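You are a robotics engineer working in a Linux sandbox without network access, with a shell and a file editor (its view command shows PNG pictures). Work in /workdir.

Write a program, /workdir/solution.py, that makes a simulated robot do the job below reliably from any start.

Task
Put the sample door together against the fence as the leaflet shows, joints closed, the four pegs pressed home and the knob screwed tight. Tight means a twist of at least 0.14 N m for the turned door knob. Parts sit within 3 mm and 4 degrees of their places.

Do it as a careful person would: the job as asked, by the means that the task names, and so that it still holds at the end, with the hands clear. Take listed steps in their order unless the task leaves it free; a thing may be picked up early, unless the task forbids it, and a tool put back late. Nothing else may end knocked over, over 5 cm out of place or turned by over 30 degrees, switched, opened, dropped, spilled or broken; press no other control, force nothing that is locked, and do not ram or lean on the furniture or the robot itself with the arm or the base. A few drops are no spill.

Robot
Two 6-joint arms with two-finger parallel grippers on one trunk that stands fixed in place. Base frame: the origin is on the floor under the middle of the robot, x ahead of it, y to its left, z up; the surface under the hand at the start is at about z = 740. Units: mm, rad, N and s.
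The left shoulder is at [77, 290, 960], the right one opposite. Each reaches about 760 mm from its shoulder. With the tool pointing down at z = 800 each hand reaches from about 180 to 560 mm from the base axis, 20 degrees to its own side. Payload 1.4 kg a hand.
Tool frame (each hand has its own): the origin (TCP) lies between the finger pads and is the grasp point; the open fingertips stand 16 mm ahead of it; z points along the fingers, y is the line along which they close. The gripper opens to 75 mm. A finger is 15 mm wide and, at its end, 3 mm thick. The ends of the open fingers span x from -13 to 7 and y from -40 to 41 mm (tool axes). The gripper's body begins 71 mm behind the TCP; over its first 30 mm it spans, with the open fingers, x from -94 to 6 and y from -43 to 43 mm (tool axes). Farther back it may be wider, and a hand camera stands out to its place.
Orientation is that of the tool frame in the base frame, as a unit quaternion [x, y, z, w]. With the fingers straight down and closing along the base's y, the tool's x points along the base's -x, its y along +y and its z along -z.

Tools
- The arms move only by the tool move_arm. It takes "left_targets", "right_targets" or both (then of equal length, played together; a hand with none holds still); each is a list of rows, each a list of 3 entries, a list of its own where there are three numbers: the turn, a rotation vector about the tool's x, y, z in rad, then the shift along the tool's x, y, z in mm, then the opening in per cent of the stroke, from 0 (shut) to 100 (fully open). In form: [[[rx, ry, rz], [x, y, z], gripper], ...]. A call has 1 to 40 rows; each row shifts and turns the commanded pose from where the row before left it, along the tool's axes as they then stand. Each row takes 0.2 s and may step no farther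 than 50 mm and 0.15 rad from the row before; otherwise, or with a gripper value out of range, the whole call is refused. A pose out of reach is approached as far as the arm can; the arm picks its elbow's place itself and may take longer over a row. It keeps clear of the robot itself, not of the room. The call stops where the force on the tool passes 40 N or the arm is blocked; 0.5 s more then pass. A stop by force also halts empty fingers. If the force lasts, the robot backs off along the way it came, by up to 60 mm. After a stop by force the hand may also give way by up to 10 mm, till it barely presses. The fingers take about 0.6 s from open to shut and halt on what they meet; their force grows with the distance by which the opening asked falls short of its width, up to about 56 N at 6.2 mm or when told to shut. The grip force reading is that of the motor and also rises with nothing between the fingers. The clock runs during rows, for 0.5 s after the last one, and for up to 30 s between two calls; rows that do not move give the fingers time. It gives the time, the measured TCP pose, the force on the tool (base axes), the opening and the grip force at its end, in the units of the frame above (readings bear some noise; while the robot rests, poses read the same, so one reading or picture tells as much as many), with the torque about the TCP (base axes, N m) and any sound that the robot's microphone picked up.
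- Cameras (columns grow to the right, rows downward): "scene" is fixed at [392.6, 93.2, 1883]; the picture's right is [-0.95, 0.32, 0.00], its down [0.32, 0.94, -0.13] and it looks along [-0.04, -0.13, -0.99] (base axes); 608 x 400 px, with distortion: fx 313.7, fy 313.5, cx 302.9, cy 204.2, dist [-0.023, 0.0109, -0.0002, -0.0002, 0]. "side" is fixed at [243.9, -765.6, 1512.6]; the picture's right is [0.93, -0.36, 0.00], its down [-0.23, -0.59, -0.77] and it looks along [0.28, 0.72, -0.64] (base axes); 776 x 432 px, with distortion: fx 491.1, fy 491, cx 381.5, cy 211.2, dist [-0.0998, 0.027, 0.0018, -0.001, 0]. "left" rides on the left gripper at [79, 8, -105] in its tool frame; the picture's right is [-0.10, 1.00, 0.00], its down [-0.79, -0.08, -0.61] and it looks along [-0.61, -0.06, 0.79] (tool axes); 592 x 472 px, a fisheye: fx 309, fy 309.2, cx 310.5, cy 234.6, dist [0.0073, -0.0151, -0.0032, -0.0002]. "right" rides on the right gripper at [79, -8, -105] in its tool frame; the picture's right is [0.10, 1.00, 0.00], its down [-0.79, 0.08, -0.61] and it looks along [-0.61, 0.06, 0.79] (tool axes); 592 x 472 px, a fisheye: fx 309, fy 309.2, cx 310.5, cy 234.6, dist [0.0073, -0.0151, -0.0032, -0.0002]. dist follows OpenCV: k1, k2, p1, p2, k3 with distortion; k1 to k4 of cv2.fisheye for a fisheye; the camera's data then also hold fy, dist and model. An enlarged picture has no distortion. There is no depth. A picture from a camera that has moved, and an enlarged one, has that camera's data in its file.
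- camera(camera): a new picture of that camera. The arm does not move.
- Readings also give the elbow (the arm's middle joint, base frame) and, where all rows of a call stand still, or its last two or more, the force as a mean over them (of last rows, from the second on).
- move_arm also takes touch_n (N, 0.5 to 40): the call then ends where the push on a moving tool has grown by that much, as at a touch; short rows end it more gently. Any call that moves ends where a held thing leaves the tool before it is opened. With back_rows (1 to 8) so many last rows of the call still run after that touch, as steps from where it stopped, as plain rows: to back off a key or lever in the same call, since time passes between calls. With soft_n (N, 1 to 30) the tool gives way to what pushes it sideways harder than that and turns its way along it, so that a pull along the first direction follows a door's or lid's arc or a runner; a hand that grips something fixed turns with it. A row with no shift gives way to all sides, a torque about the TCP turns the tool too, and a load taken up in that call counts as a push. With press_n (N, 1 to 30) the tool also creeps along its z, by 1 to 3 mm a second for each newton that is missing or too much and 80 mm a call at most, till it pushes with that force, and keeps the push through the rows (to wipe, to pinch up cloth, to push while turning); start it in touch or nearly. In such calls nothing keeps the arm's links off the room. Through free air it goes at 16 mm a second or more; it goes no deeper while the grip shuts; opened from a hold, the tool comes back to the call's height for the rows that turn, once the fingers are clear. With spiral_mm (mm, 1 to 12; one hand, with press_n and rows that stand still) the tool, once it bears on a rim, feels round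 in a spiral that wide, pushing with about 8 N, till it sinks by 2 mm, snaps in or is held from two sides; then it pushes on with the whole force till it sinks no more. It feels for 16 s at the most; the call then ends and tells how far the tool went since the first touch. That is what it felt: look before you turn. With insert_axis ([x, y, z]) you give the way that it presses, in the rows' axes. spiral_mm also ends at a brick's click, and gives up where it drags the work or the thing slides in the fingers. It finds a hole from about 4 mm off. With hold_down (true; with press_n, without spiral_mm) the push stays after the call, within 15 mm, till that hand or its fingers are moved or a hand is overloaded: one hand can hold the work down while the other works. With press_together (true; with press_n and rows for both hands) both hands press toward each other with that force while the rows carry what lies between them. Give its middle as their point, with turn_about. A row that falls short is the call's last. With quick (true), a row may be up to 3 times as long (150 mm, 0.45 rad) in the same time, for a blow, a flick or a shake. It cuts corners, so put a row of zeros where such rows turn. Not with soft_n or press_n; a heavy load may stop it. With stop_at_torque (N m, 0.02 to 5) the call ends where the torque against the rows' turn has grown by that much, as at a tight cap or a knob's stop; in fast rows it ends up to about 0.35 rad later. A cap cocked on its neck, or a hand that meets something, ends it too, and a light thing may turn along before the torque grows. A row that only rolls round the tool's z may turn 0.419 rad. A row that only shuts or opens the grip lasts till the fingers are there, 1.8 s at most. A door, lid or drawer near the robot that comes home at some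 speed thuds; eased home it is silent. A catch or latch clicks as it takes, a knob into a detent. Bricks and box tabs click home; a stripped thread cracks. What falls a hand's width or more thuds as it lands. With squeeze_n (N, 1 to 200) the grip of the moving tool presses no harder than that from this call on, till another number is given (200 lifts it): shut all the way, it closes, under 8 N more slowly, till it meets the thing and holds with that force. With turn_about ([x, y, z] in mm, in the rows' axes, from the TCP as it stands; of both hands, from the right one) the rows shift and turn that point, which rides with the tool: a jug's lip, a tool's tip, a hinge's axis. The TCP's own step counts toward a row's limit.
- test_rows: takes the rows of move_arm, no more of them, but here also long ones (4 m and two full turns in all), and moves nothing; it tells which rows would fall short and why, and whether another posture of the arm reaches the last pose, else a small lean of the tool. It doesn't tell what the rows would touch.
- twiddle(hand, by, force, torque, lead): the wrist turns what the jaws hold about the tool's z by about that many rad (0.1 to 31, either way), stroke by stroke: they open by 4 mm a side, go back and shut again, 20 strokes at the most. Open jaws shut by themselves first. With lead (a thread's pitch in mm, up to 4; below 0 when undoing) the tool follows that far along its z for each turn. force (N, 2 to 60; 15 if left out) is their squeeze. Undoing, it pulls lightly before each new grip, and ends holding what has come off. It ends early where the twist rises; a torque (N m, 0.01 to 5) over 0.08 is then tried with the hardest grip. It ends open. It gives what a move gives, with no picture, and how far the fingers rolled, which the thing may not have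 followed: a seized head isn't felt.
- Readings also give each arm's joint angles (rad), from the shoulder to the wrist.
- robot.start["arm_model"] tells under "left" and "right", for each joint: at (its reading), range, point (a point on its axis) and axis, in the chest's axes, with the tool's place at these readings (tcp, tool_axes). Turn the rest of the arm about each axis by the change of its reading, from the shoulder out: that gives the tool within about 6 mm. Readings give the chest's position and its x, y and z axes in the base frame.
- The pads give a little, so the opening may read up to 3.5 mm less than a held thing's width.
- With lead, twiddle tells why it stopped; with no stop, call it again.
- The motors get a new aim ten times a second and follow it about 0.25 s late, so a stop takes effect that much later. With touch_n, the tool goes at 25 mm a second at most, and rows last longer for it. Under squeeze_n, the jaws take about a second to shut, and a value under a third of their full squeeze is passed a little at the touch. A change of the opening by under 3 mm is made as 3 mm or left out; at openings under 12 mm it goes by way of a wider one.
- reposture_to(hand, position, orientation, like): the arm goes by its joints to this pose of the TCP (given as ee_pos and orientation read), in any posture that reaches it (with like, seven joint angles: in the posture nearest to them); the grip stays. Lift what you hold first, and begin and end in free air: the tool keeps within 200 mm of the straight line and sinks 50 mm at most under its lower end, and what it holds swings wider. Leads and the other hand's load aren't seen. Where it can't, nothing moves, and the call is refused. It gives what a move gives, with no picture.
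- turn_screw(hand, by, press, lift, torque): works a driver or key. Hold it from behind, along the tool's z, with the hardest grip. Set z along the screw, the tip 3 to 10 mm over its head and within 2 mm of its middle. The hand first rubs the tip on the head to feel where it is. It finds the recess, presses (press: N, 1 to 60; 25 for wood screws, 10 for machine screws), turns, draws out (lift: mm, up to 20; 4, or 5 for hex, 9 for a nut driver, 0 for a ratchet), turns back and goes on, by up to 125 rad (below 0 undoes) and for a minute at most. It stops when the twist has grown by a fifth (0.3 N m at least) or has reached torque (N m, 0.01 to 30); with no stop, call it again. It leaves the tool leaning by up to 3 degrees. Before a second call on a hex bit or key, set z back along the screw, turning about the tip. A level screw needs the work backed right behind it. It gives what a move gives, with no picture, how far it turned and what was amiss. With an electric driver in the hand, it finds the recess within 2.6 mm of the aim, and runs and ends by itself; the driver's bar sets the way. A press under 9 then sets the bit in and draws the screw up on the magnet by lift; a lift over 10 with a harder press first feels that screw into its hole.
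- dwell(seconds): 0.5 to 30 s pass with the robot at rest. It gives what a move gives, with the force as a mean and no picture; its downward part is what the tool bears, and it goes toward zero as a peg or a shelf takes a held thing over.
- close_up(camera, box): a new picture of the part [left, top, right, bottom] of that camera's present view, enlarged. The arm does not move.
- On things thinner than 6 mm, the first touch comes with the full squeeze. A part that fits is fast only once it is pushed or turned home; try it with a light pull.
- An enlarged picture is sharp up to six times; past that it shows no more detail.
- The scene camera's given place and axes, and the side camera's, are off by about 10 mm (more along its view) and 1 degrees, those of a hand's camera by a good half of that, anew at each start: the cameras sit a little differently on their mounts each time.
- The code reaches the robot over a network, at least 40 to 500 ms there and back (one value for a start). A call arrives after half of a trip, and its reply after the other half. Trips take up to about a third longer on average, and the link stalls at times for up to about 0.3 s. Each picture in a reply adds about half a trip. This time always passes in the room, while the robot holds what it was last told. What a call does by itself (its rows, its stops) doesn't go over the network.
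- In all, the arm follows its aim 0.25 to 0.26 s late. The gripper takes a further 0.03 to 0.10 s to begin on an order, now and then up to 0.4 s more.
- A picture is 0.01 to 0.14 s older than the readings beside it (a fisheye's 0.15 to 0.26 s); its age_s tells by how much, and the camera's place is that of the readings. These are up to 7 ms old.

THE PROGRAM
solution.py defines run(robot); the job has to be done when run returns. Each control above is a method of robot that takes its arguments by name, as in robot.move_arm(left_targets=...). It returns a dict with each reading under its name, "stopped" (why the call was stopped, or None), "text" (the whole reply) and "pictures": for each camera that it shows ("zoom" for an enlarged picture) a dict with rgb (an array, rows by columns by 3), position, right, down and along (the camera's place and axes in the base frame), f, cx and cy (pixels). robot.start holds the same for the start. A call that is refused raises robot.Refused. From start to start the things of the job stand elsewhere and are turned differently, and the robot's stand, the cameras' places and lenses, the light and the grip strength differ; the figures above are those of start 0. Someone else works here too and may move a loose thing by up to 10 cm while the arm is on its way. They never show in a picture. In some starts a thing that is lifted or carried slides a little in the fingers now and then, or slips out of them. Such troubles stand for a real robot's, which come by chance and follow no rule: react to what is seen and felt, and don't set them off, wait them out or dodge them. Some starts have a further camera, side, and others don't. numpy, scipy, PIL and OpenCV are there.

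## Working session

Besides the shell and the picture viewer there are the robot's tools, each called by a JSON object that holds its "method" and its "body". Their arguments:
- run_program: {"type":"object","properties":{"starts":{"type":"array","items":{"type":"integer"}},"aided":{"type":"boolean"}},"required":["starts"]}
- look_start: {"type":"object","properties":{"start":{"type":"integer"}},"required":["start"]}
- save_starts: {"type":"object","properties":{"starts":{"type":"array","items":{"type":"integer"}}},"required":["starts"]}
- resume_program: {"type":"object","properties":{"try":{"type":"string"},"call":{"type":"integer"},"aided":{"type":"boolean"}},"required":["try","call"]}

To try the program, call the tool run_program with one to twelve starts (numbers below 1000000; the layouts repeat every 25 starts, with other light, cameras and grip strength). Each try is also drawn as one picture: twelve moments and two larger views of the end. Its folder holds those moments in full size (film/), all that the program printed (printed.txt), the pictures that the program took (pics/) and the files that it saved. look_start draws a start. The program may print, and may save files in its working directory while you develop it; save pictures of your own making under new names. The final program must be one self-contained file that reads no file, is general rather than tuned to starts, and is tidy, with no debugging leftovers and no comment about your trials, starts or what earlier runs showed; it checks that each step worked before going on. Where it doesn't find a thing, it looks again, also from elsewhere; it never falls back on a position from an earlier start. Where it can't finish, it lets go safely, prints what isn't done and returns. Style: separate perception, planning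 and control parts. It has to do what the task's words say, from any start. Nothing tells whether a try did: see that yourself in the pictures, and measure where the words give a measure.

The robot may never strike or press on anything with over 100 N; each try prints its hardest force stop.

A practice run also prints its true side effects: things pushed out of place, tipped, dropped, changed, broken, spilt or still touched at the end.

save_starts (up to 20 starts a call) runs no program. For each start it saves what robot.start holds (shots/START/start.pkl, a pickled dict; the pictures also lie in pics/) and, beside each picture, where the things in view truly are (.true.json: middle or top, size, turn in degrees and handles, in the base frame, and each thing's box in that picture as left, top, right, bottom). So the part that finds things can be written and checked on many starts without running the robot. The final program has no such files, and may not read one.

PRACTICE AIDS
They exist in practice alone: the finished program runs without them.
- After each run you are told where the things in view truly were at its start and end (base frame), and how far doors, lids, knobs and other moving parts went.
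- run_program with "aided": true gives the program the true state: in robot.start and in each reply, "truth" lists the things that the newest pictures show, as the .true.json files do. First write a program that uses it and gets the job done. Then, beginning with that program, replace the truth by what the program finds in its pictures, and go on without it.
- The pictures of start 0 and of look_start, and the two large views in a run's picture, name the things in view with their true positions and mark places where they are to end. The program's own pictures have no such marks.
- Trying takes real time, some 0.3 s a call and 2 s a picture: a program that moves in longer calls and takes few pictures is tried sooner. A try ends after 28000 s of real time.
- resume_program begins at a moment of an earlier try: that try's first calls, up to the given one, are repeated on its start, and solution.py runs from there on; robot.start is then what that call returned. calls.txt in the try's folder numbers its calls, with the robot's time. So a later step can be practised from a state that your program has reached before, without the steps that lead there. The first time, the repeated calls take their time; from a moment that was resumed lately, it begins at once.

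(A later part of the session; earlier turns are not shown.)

{"method": "run_program", "body": {"starts": [800,801,802,803,804,805,806,807,808,809,810,811]}}

```text
start 800: the program ran to its end; ended at 1606 s after 772 calls; force stops 0; side effects: none; picture: runs/053_start800/film.png
truly, at the start (base frame, mm): tongued stile middle [344.0, -275.0, 771.0], turned 90.0 degrees; tenoned rail middle [500.0, -185.0, 766.0], turned -90.0 degrees; tenoned rail middle [600.0, -297.0, 766.0], turned -94.0 degrees; tongued board middle [350.0, 325.0, 766.0], turned -90.0 degrees; tongued board middle [424.0, 325.0, 766.0], turned -90.0 degrees; tongued board middle [498.0, 325.0, 766.0], turned -90.0 degrees; tongued board middle [572.0, 325.0, 766.0], turned -90.0 degrees; walnut peg middle [465.0, -355.0, 776.0], turned 0.0 degrees; walnut peg middle [503.0, -355.0, 776.0], turned 0.0 degrees; walnut peg middle [541.0, -355.0, 776.0], turned 0.0 degrees; walnut peg middle [579.0, -355.0, 776.0], turned 0.0 degrees; turned door knob middle [419.0, -318.0, 771.0], turned 63.0 degrees; sample door kit board middle [460.0, 20.0, 755.0], turned -90.0 degrees; grooved stile middle [572.0, 20.0, 766.0], turned -90.0 degrees
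truly, at the end (base frame, mm): tongued stile middle [393.0, 20.0, 771.0], turned 90.0 degrees; tenoned rail middle [481.0, -92.0, 766.0], turned -90.0 degrees; tenoned rail middle [481.0, 130.0, 766.0], turned 90.0 degrees; tongued board middle [538.0, 19.0, 766.0], turned -90.0 degrees; tongued board middle [502.0, 19.0, 766.0], turned -90.0 degrees; tongued board middle [466.0, 20.0, 766.0], turned -90.0 degrees; tongued board middle [430.0, 20.0, 766.0], turned -90.0 degrees; walnut peg middle [567.0, -91.0, 777.0], turned 34.0 degrees; walnut peg middle [567.0, 129.0, 777.0], turned 113.0 degrees; walnut peg middle [396.0, -90.0, 777.0], turned 43.0 degrees; walnut peg middle [396.0, 130.0, 777.0], turned 58.0 degrees; turned door knob middle [390.0, 20.0, 789.0], turned -143.0 degrees
The door is finished.

start 801: the program ran to its end; ended at 2008 s after 1060 calls; force stops 0; side effects: none; picture: runs/053_start801/film.png
truly, at the start (base frame, mm): tongued stile middle [344.0, -275.0, 771.0], turned 90.0 degrees; tenoned rail middle [500.0, -185.0, 766.0], turned -90.0 degrees; tenoned rail middle [500.0, -260.0, 766.0], turned -90.0 degrees; tongued board middle [288.0, 405.0, 755.0], turned 83.0 degrees; tongued board middle [424.0, 325.0, 766.0], turned -90.0 degrees; tongued board middle [498.0, 325.0, 766.0], turned -90.0 degrees; tongued board middle [572.0, 325.0, 766.0], turned -90.0 degrees; walnut peg middle [465.0, -355.0, 776.0], turned 0.0 degrees; walnut peg middle [503.0, -355.0, 776.0], turned 0.0 degrees; walnut peg middle [541.0, -355.0, 776.0], turned 0.0 degrees; walnut peg middle [579.0, -355.0, 776.0], turned 0.0 degrees; turned door knob middle [447.0, -310.0, 771.0], turned 170.0 degrees; sample door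 kit board middle [460.0, 20.0, 755.0], turned -90.0 degrees; grooved stile middle [572.0, 20.0, 766.0], turned -90.0 degrees
truly, at the end (base frame, mm): tongued stile middle [393.0, 20.0, 771.0], turned 90.0 degrees; tenoned rail middle [481.0, 131.0, 766.0], turned 90.0 degrees; tenoned rail middle [481.0, -91.0, 766.0], turned -90.0 degrees; tongued board middle [466.0, 21.0, 766.0], turned 90.0 degrees; tongued board middle [538.0, 20.0, 766.0], turned -90.0 degrees; tongued board middle [502.0, 21.0, 766.0], turned -90.0 degrees; tongued board middle [430.0, 21.0, 766.0], turned -90.0 degrees; walnut peg middle [567.0, -90.0, 777.0], turned 33.0 degrees; walnut peg middle [567.0, 130.0, 777.0], turned 116.0 degrees; walnut peg middle [396.0, -90.0, 777.0], turned 41.0 degrees; walnut peg middle [396.0, 130.0, 777.0], turned 62.0 degrees; turned door knob middle [390.0, 20.0, 789.0], turned -39.0 degrees
While laying board 3: the left arm stopped short: stopped in row 40 (left hand): the held thing left the tool; the commanded pose is now the measured one.
While laying board 3: the left arm stopped short: stopped in row 6 (left hand): the held thing left the tool; the commanded pose is now the measured one.
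While laying board 3: the left arm stopped short: stopped in row 11 (left hand): the held thing left the tool; the commanded pose is now the measured one.
While pressing peg 2 home: the right arm stopped short: stopped in row 7 (right hand): the arm was blocked; the commanded pose is now the measured one.
While pressing peg 2 home: the peg sticks in its hole.
The door is finished.

start 802: the program ran to its end; ended at 1323 s after 754 calls; force stops 0; side effects: none; picture: runs/053_start802/film.png
truly, at the start (base frame, mm): tongued stile middle [364.0, -322.0, 771.0], turned -94.0 degrees; tenoned rail middle [550.0, -235.0, 766.0], turned -90.0 degrees; tenoned rail middle [550.0, -310.0, 766.0], turned -90.0 degrees; tongued board middle [391.0, 231.0, 766.0], turned -82.0 degrees; tongued board middle [474.0, 275.0, 766.0], turned -90.0 degrees; tongued board middle [548.0, 275.0, 766.0], turned -90.0 degrees; tongued board middle [622.0, 275.0, 766.0], turned -90.0 degrees; walnut peg middle [515.0, -405.0, 776.0], turned 0.0 degrees; walnut peg middle [553.0, -405.0, 776.0], turned 0.0 degrees; walnut peg middle [591.0, -405.0, 776.0], turned 0.0 degrees; walnut peg middle [629.0, -405.0, 776.0], turned 0.0 degrees; turned door knob middle [431.0, -370.0, 771.0], turned -124.0 degrees; sample door kit board middle [510.0, -30.0, 755.0], turned -90.0 degrees; grooved stile middle [622.0, -30.0, 766.0], turned -90.0 degrees
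truly, at the end (base frame, mm): tongued stile middle [443.0, -31.0, 771.0], turned 90.0 degrees; tenoned rail middle [531.0, 81.0, 766.0], turned 90.0 degrees; tenoned rail middle [531.0, -141.0, 766.0], turned -90.0 degrees; tongued board middle [588.0, -30.0, 766.0], turned -90.0 degrees; tongued board middle [552.0, -30.0, 766.0], turned -90.0 degrees; tongued board middle [516.0, -30.0, 766.0], turned -90.0 degrees; tongued board middle [480.0, -30.0, 766.0], turned -90.0 degrees; walnut peg middle [617.0, -141.0, 777.0], turned 30.0 degrees; walnut peg middle [617.0, 79.0, 777.0], turned 108.0 degrees; walnut peg middle [446.0, -141.0, 777.0], turned 34.0 degrees; walnut peg middle [446.0, 79.0, 777.0], turned 57.0 degrees; turned door knob middle [440.0, -31.0, 789.0], turned 34.0 degrees
The door is finished.

start 803: the program ran to its end; ended at 1416 s after 806 calls; force stops 0; side effects: none; picture: runs/053_start803/film.png
truly, at the start (base frame, mm): tongued stile middle [375.0, -282.0, 771.0], turned 88.0 degrees; tenoned rail middle [550.0, -185.0, 766.0], turned -90.0 degrees; tenoned rail middle [550.0, -260.0, 766.0], turned -90.0 degrees; tongued board middle [381.0, 306.0, 766.0], turned 117.0 degrees; tongued board middle [479.0, 373.0, 766.0], turned -90.0 degrees; tongued board middle [548.0, 325.0, 766.0], turned -90.0 degrees; tongued board middle [622.0, 325.0, 766.0], turned -90.0 degrees; walnut peg middle [515.0, -355.0, 776.0], turned 0.0 degrees; walnut peg middle [553.0, -355.0, 776.0], turned 0.0 degrees; walnut peg middle [591.0, -355.0, 776.0], turned 0.0 degrees; walnut peg middle [629.0, -355.0, 776.0], turned 0.0 degrees; turned door knob middle [446.0, -312.0, 771.0], turned -101.0 degrees; sample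 door kit board middle [510.0, 20.0, 755.0], turned -90.0 degrees; grooved stile middle [622.0, 20.0, 766.0], turned -90.0 degrees
truly, at the end (base frame, mm): tongued stile middle [443.0, 19.0, 771.0], turned 90.0 degrees; tenoned rail middle [531.0, 130.0, 766.0], turned 90.0 degrees; tenoned rail middle [531.0, -92.0, 766.0], turned -90.0 degrees; tongued board middle [588.0, 19.0, 766.0], turned -90.0 degrees; tongued board middle [552.0, 18.0, 766.0], turned -90.0 degrees; tongued board middle [516.0, 18.0, 766.0], turned -90.0 degrees; tongued board middle [480.0, 18.0, 766.0], turned -90.0 degrees; walnut peg middle [617.0, -91.0, 777.0], turned 30.0 degrees; walnut peg middle [617.0, 129.0, 777.0], turned 91.0 degrees; walnut peg middle [446.0, -91.0, 777.0], turned 42.0 degrees; walnut peg middle [446.0, 129.0, 777.0], turned 62.0 degrees; turned door knob middle [440.0, 19.0, 789.0], turned 52.0 degrees
The door is finished.

start 804: the program ran to its end; ended at 1328 s after 762 calls; force stops 0; side effects: none; picture: runs/053_start804/film.png
truly, at the start (base frame, mm): tongued stile middle [387.0, -305.0, 771.0], turned 86.0 degrees; tenoned rail middle [550.0, -185.0, 766.0], turned -90.0 degrees; tenoned rail middle [563.0, -274.0, 766.0], turned -106.0 degrees; tongued board middle [400.0, 325.0, 766.0], turned -90.0 degrees; tongued board middle [474.0, 325.0, 766.0], turned -90.0 degrees; tongued board middle [548.0, 325.0, 766.0], turned -90.0 degrees; tongued board middle [622.0, 325.0, 766.0], turned -90.0 degrees; walnut peg middle [515.0, -355.0, 776.0], turned 0.0 degrees; walnut peg middle [553.0, -355.0, 776.0], turned 0.0 degrees; walnut peg middle [591.0, -355.0, 776.0], turned 0.0 degrees; walnut peg middle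 [629.0, -355.0, 776.0], turned 0.0 degrees; turned door knob middle [481.0, -354.0, 771.0], turned -86.0 degrees; sample door kit board middle [510.0, 20.0, 755.0], turned -90.0 degrees; grooved stile middle [622.0, 20.0, 766.0], turned -90.0 degrees
truly, at the end (base frame, mm): tongued stile middle [443.0, 19.0, 771.0], turned 90.0 degrees; tenoned rail middle [531.0, -92.0, 766.0], turned -90.0 degrees; tenoned rail middle [531.0, 130.0, 766.0], turned 90.0 degrees; tongued board middle [588.0, 19.0, 766.0], turned -90.0 degrees; tongued board middle [552.0, 19.0, 766.0], turned -90.0 degrees; tongued board middle [516.0, 19.0, 766.0], turned -90.0 degrees; tongued board middle [480.0, 19.0, 766.0], turned -90.0 degrees; walnut peg middle [617.0, -91.0, 777.0], turned 35.0 degrees; walnut peg middle [617.0, 129.0, 777.0], turned 106.0 degrees; walnut peg middle [446.0, -91.0, 777.0], turned 40.0 degrees; walnut peg middle [446.0, 129.0, 777.0], turned 60.0 degrees; turned door knob middle [440.0, 19.0, 789.0], turned 78.0 degrees
The door is finished.

start 805: the program ran to its end; ended at 1419 s after 726 calls; force stops 0; side effects: none; picture: runs/053_start805/film.png
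truly, at the start (base frame, mm): tongued stile middle [344.0, -425.0, 771.0], turned 90.0 degrees; tenoned rail middle [500.0, -335.0, 766.0], turned -90.0 degrees; tenoned rail middle [604.0, -425.0, 766.0], turned 106.0 degrees; tongued board middle [314.0, 223.0, 766.0], turned -75.0 degrees; tongued board middle [424.0, 175.0, 766.0], turned -90.0 degrees; tongued board middle [490.0, 156.0, 766.0], turned -93.0 degrees; tongued board middle [572.0, 175.0, 766.0], turned -90.0 degrees; walnut peg middle [465.0, -505.0, 776.0], turned 0.0 degrees; walnut peg middle [503.0, -505.0, 776.0], turned 0.0 degrees; walnut peg middle [541.0, -505.0, 776.0], turned 0.0 degrees; walnut peg middle [579.0, -505.0, 776.0], turned 0.0 degrees; turned door knob middle [429.0, -444.0, 771.0], turned -123.0 degrees; sample door kit board middle [460.0, -130.0, 755.0], turned -90.0 degrees; grooved stile middle [572.0, -130.0, 766.0], turned -90.0 degrees
truly, at the end (base frame, mm): tongued stile middle [393.0, -130.0, 771.0], turned 90.0 degrees; tenoned rail middle [481.0, -241.0, 766.0], turned -90.0 degrees; tenoned rail middle [481.0, -20.0, 766.0], turned 90.0 degrees; tongued board middle [538.0, -130.0, 766.0], turned -90.0 degrees; tongued board middle [502.0, -130.0, 766.0], turned -90.0 degrees; tongued board middle [466.0, -130.0, 766.0], turned -90.0 degrees; tongued board middle [430.0, -130.0, 766.0], turned -90.0 degrees; walnut peg middle [396.0, -20.0, 777.0], turned 63.0 degrees; walnut peg middle [567.0, -241.0, 777.0], turned 31.0 degrees; walnut peg middle [567.0, -21.0, 777.0], turned 49.0 degrees; walnut peg middle [396.0, -240.0, 777.0], turned 30.0 degrees; turned door knob middle [390.0, -130.0, 789.0], turned 31.0 degrees
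truly, parts that move: brown carton left bottom flap turns from 90 (shut) to 0 (open) degrees: 0 at the start, 0 to 0 on the way, 0 at the end; brown carton front bottom flap turns from 90 (shut) to 0 (open) degrees: 0 at the start, 0 to 0 on the way, 0 at the end
While pressing peg 4 home: the peg isn't where it was.
The door is finished.

start 806: the program ran to its end; ended at 1676 s after 977 calls; force stops 0; side effects: none; picture: runs/053_start806/film.png
truly, at the start (base frame, mm): tongued stile middle [344.0, -325.0, 771.0], turned 90.0 degrees; tenoned rail middle [500.0, -235.0, 766.0], turned -90.0 degrees; tenoned rail middle [500.0, -310.0, 766.0], turned -90.0 degrees; tongued board middle [354.0, 177.0, 766.0], turned -96.0 degrees; tongued board middle [424.0, 275.0, 766.0], turned -90.0 degrees; tongued board middle [498.0, 275.0, 766.0], turned -90.0 degrees; tongued board middle [572.0, 275.0, 766.0], turned -90.0 degrees; walnut peg middle [465.0, -405.0, 776.0], turned 0.0 degrees; walnut peg middle [503.0, -405.0, 776.0], turned 0.0 degrees; walnut peg middle [541.0, -405.0, 776.0], turned 0.0 degrees; walnut peg middle [579.0, -405.0, 776.0], turned 0.0 degrees; turned door knob middle [422.0, -364.0, 771.0], turned -117.0 degrees; sample door kit board middle [460.0, -30.0, 755.0], turned -90.0 degrees; grooved stile middle [572.0, -30.0, 766.0], turned -90.0 degrees
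truly, at the end (base frame, mm): tongued stile middle [393.0, -31.0, 771.0], turned 90.0 degrees; tenoned rail middle [481.0, 80.0, 766.0], turned 90.0 degrees; tenoned rail middle [481.0, -142.0, 766.0], turned -90.0 degrees; tongued board middle [538.0, -31.0, 766.0], turned -90.0 degrees; tongued board middle [502.0, -31.0, 766.0], turned -90.0 degrees; tongued board middle [466.0, -32.0, 766.0], turned -90.0 degrees; tongued board middle [430.0, -31.0, 766.0], turned -90.0 degrees; walnut peg middle [567.0, -141.0, 777.0], turned 32.0 degrees; walnut peg middle [567.0, 79.0, 777.0], turned 53.0 degrees; walnut peg middle [396.0, -141.0, 777.0], turned 44.0 degrees; walnut peg middle [396.0, 79.0, 777.0], turned 63.0 degrees; turned door knob middle [390.0, -31.0, 789.0], turned 44.0 degrees
While laying board 3: the left arm stopped short: stopped in row 6 (left hand): the held thing left the tool; the commanded pose is now the measured one.
While pressing peg 2 home: the peg hasn't snapped in.
While pressing peg 3 home: the peg hasn't snapped in.
The door is finished.

start 807: the program ran to its end; ended at 1400 s after 793 calls; force stops 0; side effects: none; picture: runs/053_start807/film.png
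truly, at the start (base frame, mm): tongued stile middle [394.0, -375.0, 771.0], turned 90.0 degrees; tenoned rail middle [550.0, -285.0, 766.0], turned -90.0 degrees; tenoned rail middle [550.0, -360.0, 766.0], turned -90.0 degrees; tongued board middle [370.0, 223.0, 766.0], turned -107.0 degrees; tongued board middle [474.0, 225.0, 766.0], turned -90.0 degrees; tongued board middle [548.0, 225.0, 766.0], turned -90.0 degrees; tongued board middle [622.0, 225.0, 766.0], turned -90.0 degrees; walnut peg middle [515.0, -455.0, 776.0], turned 0.0 degrees; walnut peg middle [553.0, -455.0, 776.0], turned 0.0 degrees; walnut peg middle [591.0, -455.0, 776.0], turned 0.0 degrees; walnut peg middle [629.0, -455.0, 776.0], turned 0.0 degrees; turned door knob middle [493.0, -492.0, 771.0], turned 75.0 degrees; sample door kit board middle [510.0, -80.0, 755.0], turned -90.0 degrees; grooved stile middle [622.0, -80.0, 766.0], turned -90.0 degrees
truly, at the end (base frame, mm): tongued stile middle [443.0, -80.0, 771.0], turned 90.0 degrees; tenoned rail middle [531.0, 31.0, 766.0], turned 90.0 degrees; tenoned rail middle [531.0, -191.0, 766.0], turned -90.0 degrees; tongued board middle [588.0, -80.0, 766.0], turned -90.0 degrees; tongued board middle [552.0, -80.0, 766.0], turned -90.0 degrees; tongued board middle [516.0, -80.0, 766.0], turned -90.0 degrees; tongued board middle [480.0, -80.0, 766.0], turned -90.0 degrees; walnut peg middle [617.0, -191.0, 777.0], turned 30.0 degrees; walnut peg middle [617.0, 29.0, 777.0], turned 49.0 degrees; walnut peg middle [446.0, -190.0, 777.0], turned 34.0 degrees; walnut peg middle [446.0, 30.0, 777.0], turned 57.0 degrees; turned door knob middle [440.0, -80.0, 789.0], turned -88.0 degrees
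While laying board 4: the kit doesn't show as expected in the left camera.
The door is finished.

start 808: the program ran to its end; ended at 1590 s after 808 calls; force stops 0; side effects: none; picture: runs/053_start808/film.png
truly, at the start (base frame, mm): tongued stile middle [394.0, -375.0, 771.0], turned 90.0 degrees; tenoned rail middle [550.0, -285.0, 766.0], turned -90.0 degrees; tenoned rail middle [550.0, -360.0, 766.0], turned -90.0 degrees; tongued board middle [352.0, -65.0, 763.0], turned -73.0 degrees; tongued board middle [474.0, 225.0, 766.0], turned -90.0 degrees; tongued board middle [548.0, 225.0, 766.0], turned -90.0 degrees; tongued board middle [622.0, 225.0, 766.0], turned -90.0 degrees; walnut peg middle [515.0, -455.0, 776.0], turned 0.0 degrees; walnut peg middle [553.0, -455.0, 776.0], turned 0.0 degrees; walnut peg middle [591.0, -455.0, 776.0], turned 0.0 degrees; walnut peg middle [629.0, -455.0, 776.0], turned 0.0 degrees; turned door knob middle [472.0, -463.0, 771.0], turned 116.0 degrees; sample door kit board middle [510.0, -80.0, 755.0], turned -90.0 degrees; grooved stile middle [622.0, -80.0, 766.0], turned -90.0 degrees
truly, at the end (base frame, mm): tongued stile middle [443.0, -80.0, 771.0], turned 90.0 degrees; tenoned rail middle [531.0, 31.0, 766.0], turned 90.0 degrees; tenoned rail middle [531.0, -191.0, 766.0], turned -90.0 degrees; tongued board middle [588.0, -80.0, 766.0], turned -90.0 degrees; tongued board middle [552.0, -80.0, 766.0], turned -90.0 degrees; tongued board middle [516.0, -79.0, 766.0], turned -90.0 degrees; tongued board middle [480.0, -79.0, 766.0], turned -90.0 degrees; walnut peg middle [617.0, -190.0, 777.0], turned 27.0 degrees; walnut peg middle [617.0, 30.0, 777.0], turned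 46.0 degrees; walnut peg middle [446.0, -190.0, 777.0], turned 30.0 degrees; walnut peg middle [446.0, 30.0, 777.0], turned 55.0 degrees; turned door knob middle [440.0, -80.0, 789.0], turned -85.0 degrees
While pressing peg 2 home: the peg hasn't snapped in.
The door is finished.

start 809: the program ran to its end; ended at 1379 s after 804 calls; force stops 0; side effects: none; picture: runs/053_start809/film.png
truly, at the start (base frame, mm): tongued stile middle [394.0, -325.0, 771.0], turned 90.0 degrees; tenoned rail middle [550.0, -235.0, 766.0], turned -90.0 degrees; tenoned rail middle [550.0, -310.0, 766.0], turned -90.0 degrees; tongued board middle [400.0, 275.0, 766.0], turned -90.0 degrees; tongued board middle [474.0, 275.0, 766.0], turned -90.0 degrees; tongued board middle [560.0, 277.0, 766.0], turned 95.0 degrees; tongued board middle [622.0, 275.0, 766.0], turned -90.0 degrees; walnut peg middle [515.0, -405.0, 776.0], turned 0.0 degrees; walnut peg middle [553.0, -405.0, 776.0], turned 0.0 degrees; walnut peg middle [591.0, -405.0, 776.0], turned 0.0 degrees; walnut peg middle [629.0, -405.0, 776.0], turned 0.0 degrees; turned door knob middle [457.0, -381.0, 771.0], turned 119.0 degrees; sample door kit board middle [510.0, -30.0, 755.0], turned -90.0 degrees
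truly, at the end (base frame, mm): tongued stile middle [442.0, -30.0, 771.0], turned 90.0 degrees; tenoned rail middle [531.0, 82.0, 766.0], turned 90.0 degrees; tenoned rail middle [531.0, -140.0, 766.0], turned -90.0 degrees; tongued board middle [587.0, -29.0, 766.0], turned -90.0 degrees; tongued board middle [551.0, -29.0, 766.0], turned -90.0 degrees; tongued board middle [515.0, -29.0, 766.0], turned -90.0 degrees; tongued board middle [479.0, -29.0, 766.0], turned -90.0 degrees; walnut peg middle [617.0, -139.0, 777.0], turned 30.0 degrees; walnut peg middle [617.0, 81.0, 777.0], turned 108.0 degrees; walnut peg middle [445.0, -140.0, 777.0], turned 34.0 degrees; walnut peg middle [446.0, 80.0, 777.0], turned 56.0 degrees; turned door knob middle [440.0, -30.0, 789.0], turned -82.0 degrees
While laying the left rail: the left arm stopped short: stopped in row 6 (left hand): the held thing left the tool; the commanded pose is now the measured one.
While laying the tongued stile: the right arm stopped short: stopped in row 6 (right hand): the held thing left the tool; the commanded pose is now the measured one.
The door is finished.

start 810: the program ran to its end; ended at 1499 s after 760 calls; force stops 0; side effects: none; picture: runs/053_start810/film.png
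truly, at the start (base frame, mm): tongued stile middle [389.0, -381.0, 771.0], turned 88.0 degrees; tenoned rail middle [550.0, -235.0, 766.0], turned -90.0 degrees; tenoned rail middle [550.0, -310.0, 766.0], turned -90.0 degrees; tongued board middle [400.0, 275.0, 766.0], turned -90.0 degrees; tongued board middle [474.0, 275.0, 766.0], turned -90.0 degrees; tongued board middle [548.0, 275.0, 766.0], turned -90.0 degrees; tongued board middle [622.0, 275.0, 766.0], turned -90.0 degrees; walnut peg middle [515.0, -405.0, 776.0], turned 0.0 degrees; walnut peg middle [553.0, -405.0, 776.0], turned 0.0 degrees; walnut peg middle [591.0, -405.0, 776.0], turned 0.0 degrees; walnut peg middle [629.0, -405.0, 776.0], turned 0.0 degrees; turned door knob middle [468.0, -443.0, 771.0], turned -87.0 degrees; sample door kit board middle [510.0, -30.0, 755.0], turned -90.0 degrees; grooved stile middle [622.0, -30.0, 766.0], turned -90.0 degrees
truly, at the end (base frame, mm): tongued stile middle [443.0, -31.0, 771.0], turned 90.0 degrees; tenoned rail middle [531.0, 80.0, 766.0], turned 90.0 degrees; tenoned rail middle [531.0, -142.0, 766.0], turned -90.0 degrees; tongued board middle [588.0, -31.0, 766.0], turned -90.0 degrees; tongued board middle [552.0, -31.0, 766.0], turned -90.0 degrees; tongued board middle [516.0, -31.0, 766.0], turned -90.0 degrees; tongued board middle [480.0, -31.0, 766.0], turned -90.0 degrees; walnut peg middle [617.0, -141.0, 777.0], turned 30.0 degrees; walnut peg middle [617.0, 79.0, 777.0], turned 48.0 degrees; walnut peg middle [446.0, -141.0, 777.0], turned 35.0 degrees; walnut peg middle [446.0, 79.0, 777.0], turned 57.0 degrees; turned door knob middle [440.0, -31.0, 789.0], turned 84.0 degrees
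The door is finished.

start 811: the program ran to its end; ended at 1496 s after 804 calls; force stops 0; side effects: none; picture: runs/053_start811/film.png
truly, at the start (base frame, mm): tongued stile middle [344.0, -325.0, 771.0], turned 90.0 degrees; tenoned rail middle [500.0, -235.0, 766.0], turned -90.0 degrees; tenoned rail middle [500.0, -310.0, 766.0], turned -90.0 degrees; tongued board middle [350.0, 275.0, 766.0], turned -90.0 degrees; tongued board middle [424.0, 275.0, 766.0], turned -90.0 degrees; tongued board middle [498.0, 275.0, 766.0], turned -90.0 degrees; tongued board middle [572.0, 275.0, 766.0], turned -90.0 degrees; walnut peg middle [465.0, -405.0, 776.0], turned 0.0 degrees; walnut peg middle [503.0, -405.0, 776.0], turned 0.0 degrees; walnut peg middle [541.0, -405.0, 776.0], turned 0.0 degrees; walnut peg middle [579.0, -405.0, 776.0], turned 0.0 degrees; turned door knob middle [413.0, -386.0, 771.0], turned -163.0 degrees; sample door kit board middle [460.0, -30.0, 755.0], turned -90.0 degrees; grooved stile middle [572.0, -30.0, 766.0], turned -90.0 degrees
truly, at the end (base frame, mm): tongued stile middle [393.0, -32.0, 771.0], turned 90.0 degrees; tenoned rail middle [481.0, 79.0, 766.0], turned 90.0 degrees; tenoned rail middle [482.0, -143.0, 766.0], turned -90.0 degrees; tongued board middle [538.0, -31.0, 766.0], turned -90.0 degrees; tongued board middle [502.0, -32.0, 766.0], turned -90.0 degrees; tongued board middle [466.0, -32.0, 766.0], turned -90.0 degrees; tongued board middle [430.0, -32.0, 766.0], turned -90.0 degrees; walnut peg middle [567.0, -141.0, 777.0], turned 33.0 degrees; walnut peg middle [567.0, 79.0, 777.0], turned 50.0 degrees; walnut peg middle [396.0, -142.0, 777.0], turned 39.0 degrees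; walnut peg middle [396.0, 78.0, 777.0], turned 62.0 degrees; turned door knob middle [390.0, -32.0, 789.0], turned -2.0 degrees
The door is finished.
```

```bash
cd /workdir; ls runs/053_start801 runs/053_start801/film; grep -n "left the tool\|blocked" runs/053_start801/calls.txt | cut -c1-200; head -5 runs/053_start801/calls.txt | cut -c1-200; cmp solution.py dev/solution_053.py && echo same
```

```text
runs/053_start801:
calls.txt
film
film.png
pics
printed.txt
solution.py

runs/053_start801/film:
00_0s.png
01_75s.png
02_131s.png
03_219s.png
04_343s.png
05_510s.png
06_819s.png
07_1009s.png
08_1200s.png
09_1411s.png
10_1742s.png
11_2008s.png
1 4.7 s move_arm
2 8.3 s move_arm
3 8.5 s camera
4 10.1 s close_up
5 10.5 s close_up
same
```

View /workdir/runs/053_start801/film.png

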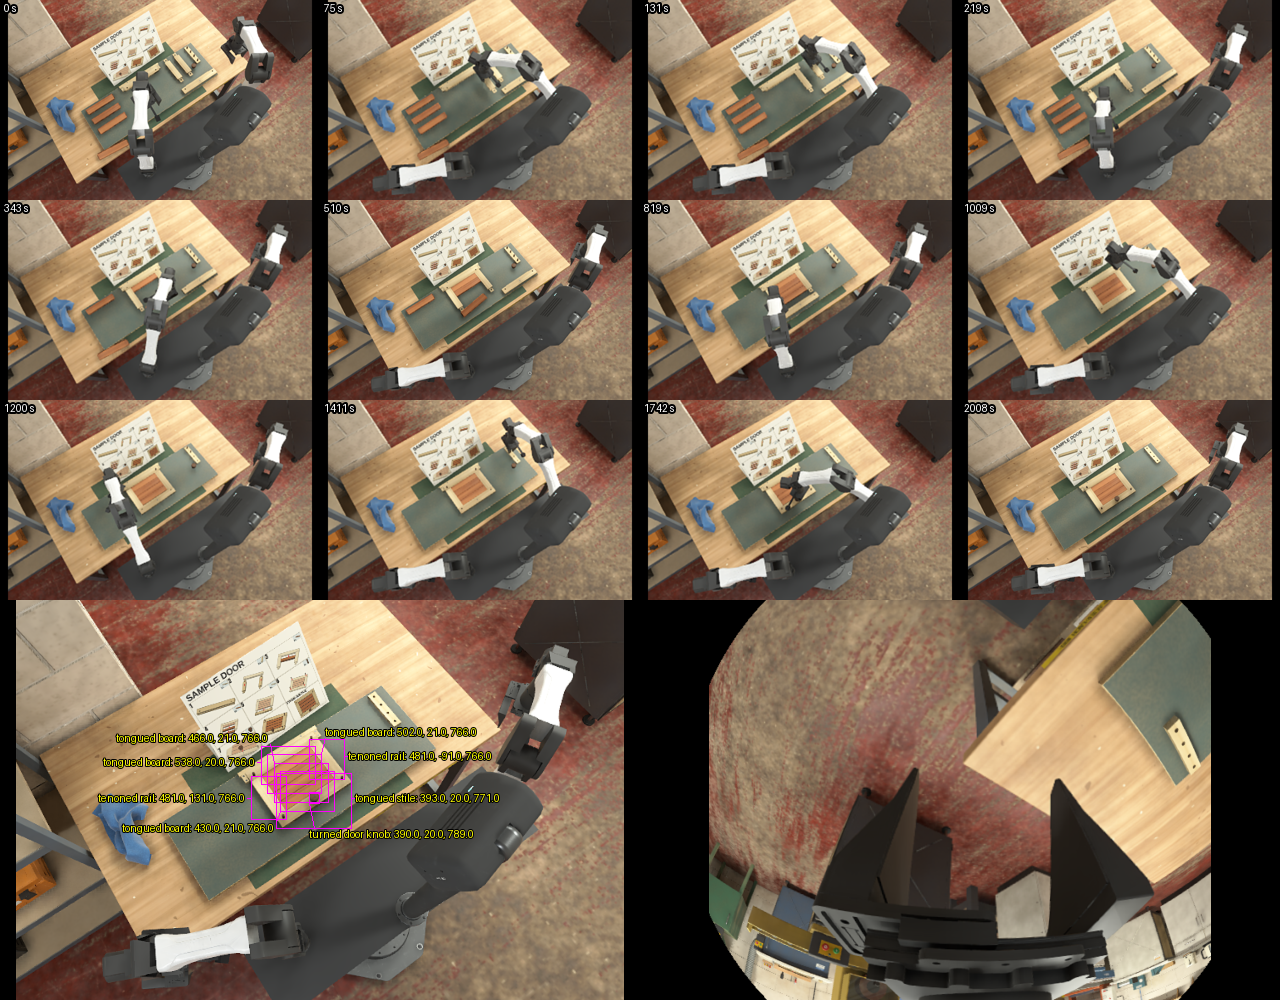

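```bash
cd /workdir && cmp solution.py dev/solution_053.py && echo same && python3 dev/lint.py solution.py; ls runs | tail -20; ls runs/053_start801 | head; ls runs/053_start801/pics | tail -30
```

```text
same
unused top []
dups []
undefined []
3223 lines; >120: 0 >130: 0
052_start705
052_start707
052_start709
052_start711
052_start712
052_start716
052_start718
052_start721
053_start800
053_start801
053_start802
053_start803
053_start804
053_start805
053_start806
053_start807
053_start808
053_start809
053_start810
053_start811
calls.txt
film
film.png
pics
printed.txt
solution.py
905_right.json
905_right.png
907_right.json
907_right.png
911_right.json
911_right.png
914_right.json
914_right.png
916_right.json
916_right.png
920_right.json
920_right.png
923_right.json
923_right.png
927_right.json
927_right.png
934_right.json
934_right.png
947_right.json
947_right.png
949_right.json
949_right.png
963_right.json
963_right.png
975_right.json
975_right.png
987_right.json
987_right.png
989_right.json
989_right.png
```

```bash
cd /workdir && cat runs/053_start801/printed.txt | head -120; ls runs/053_start801/film
```

```text
While laying board 3: the left arm stopped short: stopped in row 40 (left hand): the held thing left the tool; the commanded pose is now the measured one.
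While laying board 3: the left arm stopped short: stopped in row 6 (left hand): the held thing left the tool; the commanded pose is now the measured one.
While laying board 3: the left arm stopped short: stopped in row 11 (left hand): the held thing left the tool; the commanded pose is now the measured one.
While pressing peg 2 home: the right arm stopped short: stopped in row 7 (right hand): the arm was blocked; the commanded pose is now the measured one.
While pressing peg 2 home: the peg sticks in its hole.
The door is finished.
00_0s.png
01_75s.png
02_131s.png
03_219s.png
04_343s.png
05_510s.png
06_819s.png
07_1009s.png
08_1200s.png
09_1411s.png
10_1742s.png
11_2008s.png
```

```bash
cd /workdir && cat dev/piclist.py | head -40; grep -n "left the tool" runs/053_start801/calls.txt | head; wc -l runs/053_start801/calls.txt; head -5 runs/053_start801/calls.txt | cut -c1-250; ls runs/053_start801/pics | grep png | wc -l; ls runs/053_start801/pics | grep png | tr '\n' ' '
```

```text
import sys,glob
run=sys.argv[1]; calls=[l.split() for l in open(f'/workdir/runs/{run}/calls.txt')]
pics=[f for f in sorted(glob.glob(f'/workdir/runs/{run}/pics/*.png'),key=lambda f:int(f.split('/')[-1].split('_')[0])) if '/000_' not in f]
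cc=[c for c in calls if c[3] in('camera','close_up')]
a,b=float(sys.argv[2]),float(sys.argv[3])
print(' '.join(f"{c[0]}@{c[1]}:{p.split('/')[-1][:-4]}" for c,p in zip(cc,pics) if a<=float(c[1])<=b))
1060 runs/053_start801/calls.txt
1 4.7 s move_arm
2 8.3 s move_arm
3 8.5 s camera
4 10.1 s close_up
5 10.5 s close_up
257
000_left.png 000_right.png 000_scene.png 000_side.png 004_scene.png 005_zoom.png 006_zoom.png 007_zoom.png 010_right.png 013_right.png 015_right.png 018_right.png 021_right.png 024_right.png 029_right.png 034_right.png 037_right.png 040_right.png 046_right.png 049_right.png 061_right.png 064_right.png 067_right.png 072_right.png 076_right.png 079_right.png 082_right.png 088_right.png 092_left.png 095_left.png 097_left.png 1004_right.png 100_left.png 1013_right.png 1024_right.png 1035_right.png 103_left.png 1045_right.png 1047_right.png 1055_right.png 1057_right.png 1059_right.png 1068_right.png 106_left.png 1070_right.png 1078_right.png 1081_left.png 1084_left.png 1087_left.png 1093_left.png 1097_left.png 1104_left.png 1107_left.png 1109_left.png 1116_left.png 1118_scene.png 1119_zoom.png 111_left.png 1120_zoom.png 1121_zoom.png 115_left.png 118_left.png 123_left.png 126_left.png 136_left.png 138_left.png 142_left.png 145_left.png 150_left.png 153_left.png 155_left.png 161_left.png 163_left.png 182_left.png 184_left.png 188_left.png 193_left.png 198_left.png 201_left.png 205_left.png 208_left.png 214_left.png 216_left.png 218_left.png 235_left.png 238_left.png 241_left.png 247_left.png 250_left.png 257_scene.png 258_zoom.png 259_zoom.png 260_zoom.png 262_left.png 264_left.png 267_left.png 270_left.png 281_left.png 288_scene.png 289_zoom.png 290_zoom.png 291_zoom.png 293_left.png 295_left.png 298_left.png 302_left.png 305_left.png 310_scene.png 311_zoom.png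 312_zoom.png 313_zoom.png 315_left.png 318_left.png 321_left.png 326_left.png 329_left.png 334_left.png 336_left.png 350_left.png 352_left.png 369_left.png 371_left.png 374_left.png 377_left.png 382_left.png 385_left.png 387_left.png 392_left.png 394_left.png 408_left.png 412_left.png 418_left.png 421_right.png 425_right.png 428_right.png 432_right.png 435_right.png 438_right.png 443_right.png 447_left.png 450_left.png 454_left.png 457_left.png 460_left.png 462_left.png 478_left.png 492_left.png 502_left.png 505_left.png 507_left.png 522_left.png 528_left.png 531_right.png 534_right.png 538_right.png 543_right.png 545_right.png 548_right.png 550_right.png 557_right.png 559_right.png 563_right.png 579_right.png 581_right.png 584_right.png 587_right.png 591_right.png 593_right.png 599_right.png 602_right.png 611_right.png 616_scene.png 617_zoom.png 618_zoom.png 619_zoom.png 621_left.png 624_left.png 627_left.png 633_left.png 636_left.png 639_left.png 641_left.png 643_left.png 648_left.png 650_left.png 652_left.png 655_left.png 659_left.png 662_left.png 665_left.png 667_left.png 670_left.png 676_left.png 678_left.png 681_left.png 686_left.png 689_left.png 692_left.png 694_left.png 696_left.png 702_left.png 704_left.png 707_left.png 710_left.png 714_left.png 716_left.png 722_left.png 724_left.png 746_left.png 752_scene.png 753_zoom.png 754_zoom.png 755_zoom.png 757_left.png 765_left.png 767_left.png 769_left.png 772_left.png 775_left.png 784_left.png 787_right.png 789_right.png 792_right.png 798_right.png 802_right.png 804_right.png 807_right.png 811_right.png 827_right.png 829_right.png 838_right.png 840_right.png 843_right.png 849_right.png 853_right.png 855_right.png 863_right.png 870_right.png 889_right.png 891_right.png 894_right.png 900_right.png 905_right.png 907_right.png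 911_right.png 914_right.png 916_right.png 920_right.png 923_right.png 927_right.png 934_right.png 947_right.png 949_right.png 963_right.png 975_right.png 987_right.png 989_right.png 
```

View /workdir/runs/053_start801/film/11_2008s.png

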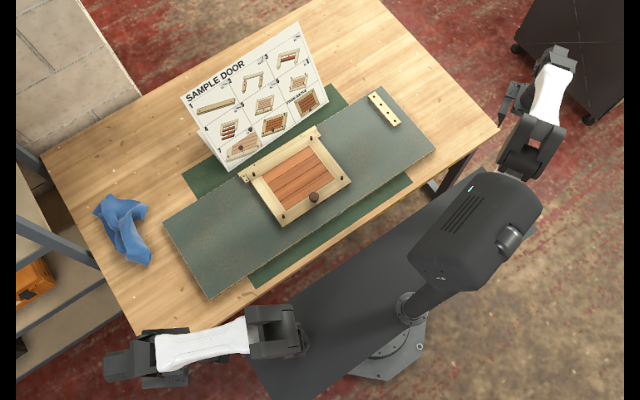

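```bash
cd /workdir && python3 - <<'E'
import cv2, numpy as np
P='runs/053_start801/pics/'
names=['1120_zoom','1116_left','1109_left','746_left']
ims=[cv2.imread(P+n+'.png') for n in names]
ims=[cv2.resize(i,(int(i.shape[1]*560/i.shape[0]),560)) for i in ims]
w=max(i.shape[1] for i in ims)
ims=[cv2.copyMakeBorder(i,0,0,0,w-i.shape[1],cv2.BORDER_CONSTANT) for i in ims]
cv2.imwrite('/tmp/m801.png',np.vstack([np.hstack(ims[:2]),np.hstack(ims[2:])]))
E
```

```text
(no output)
```

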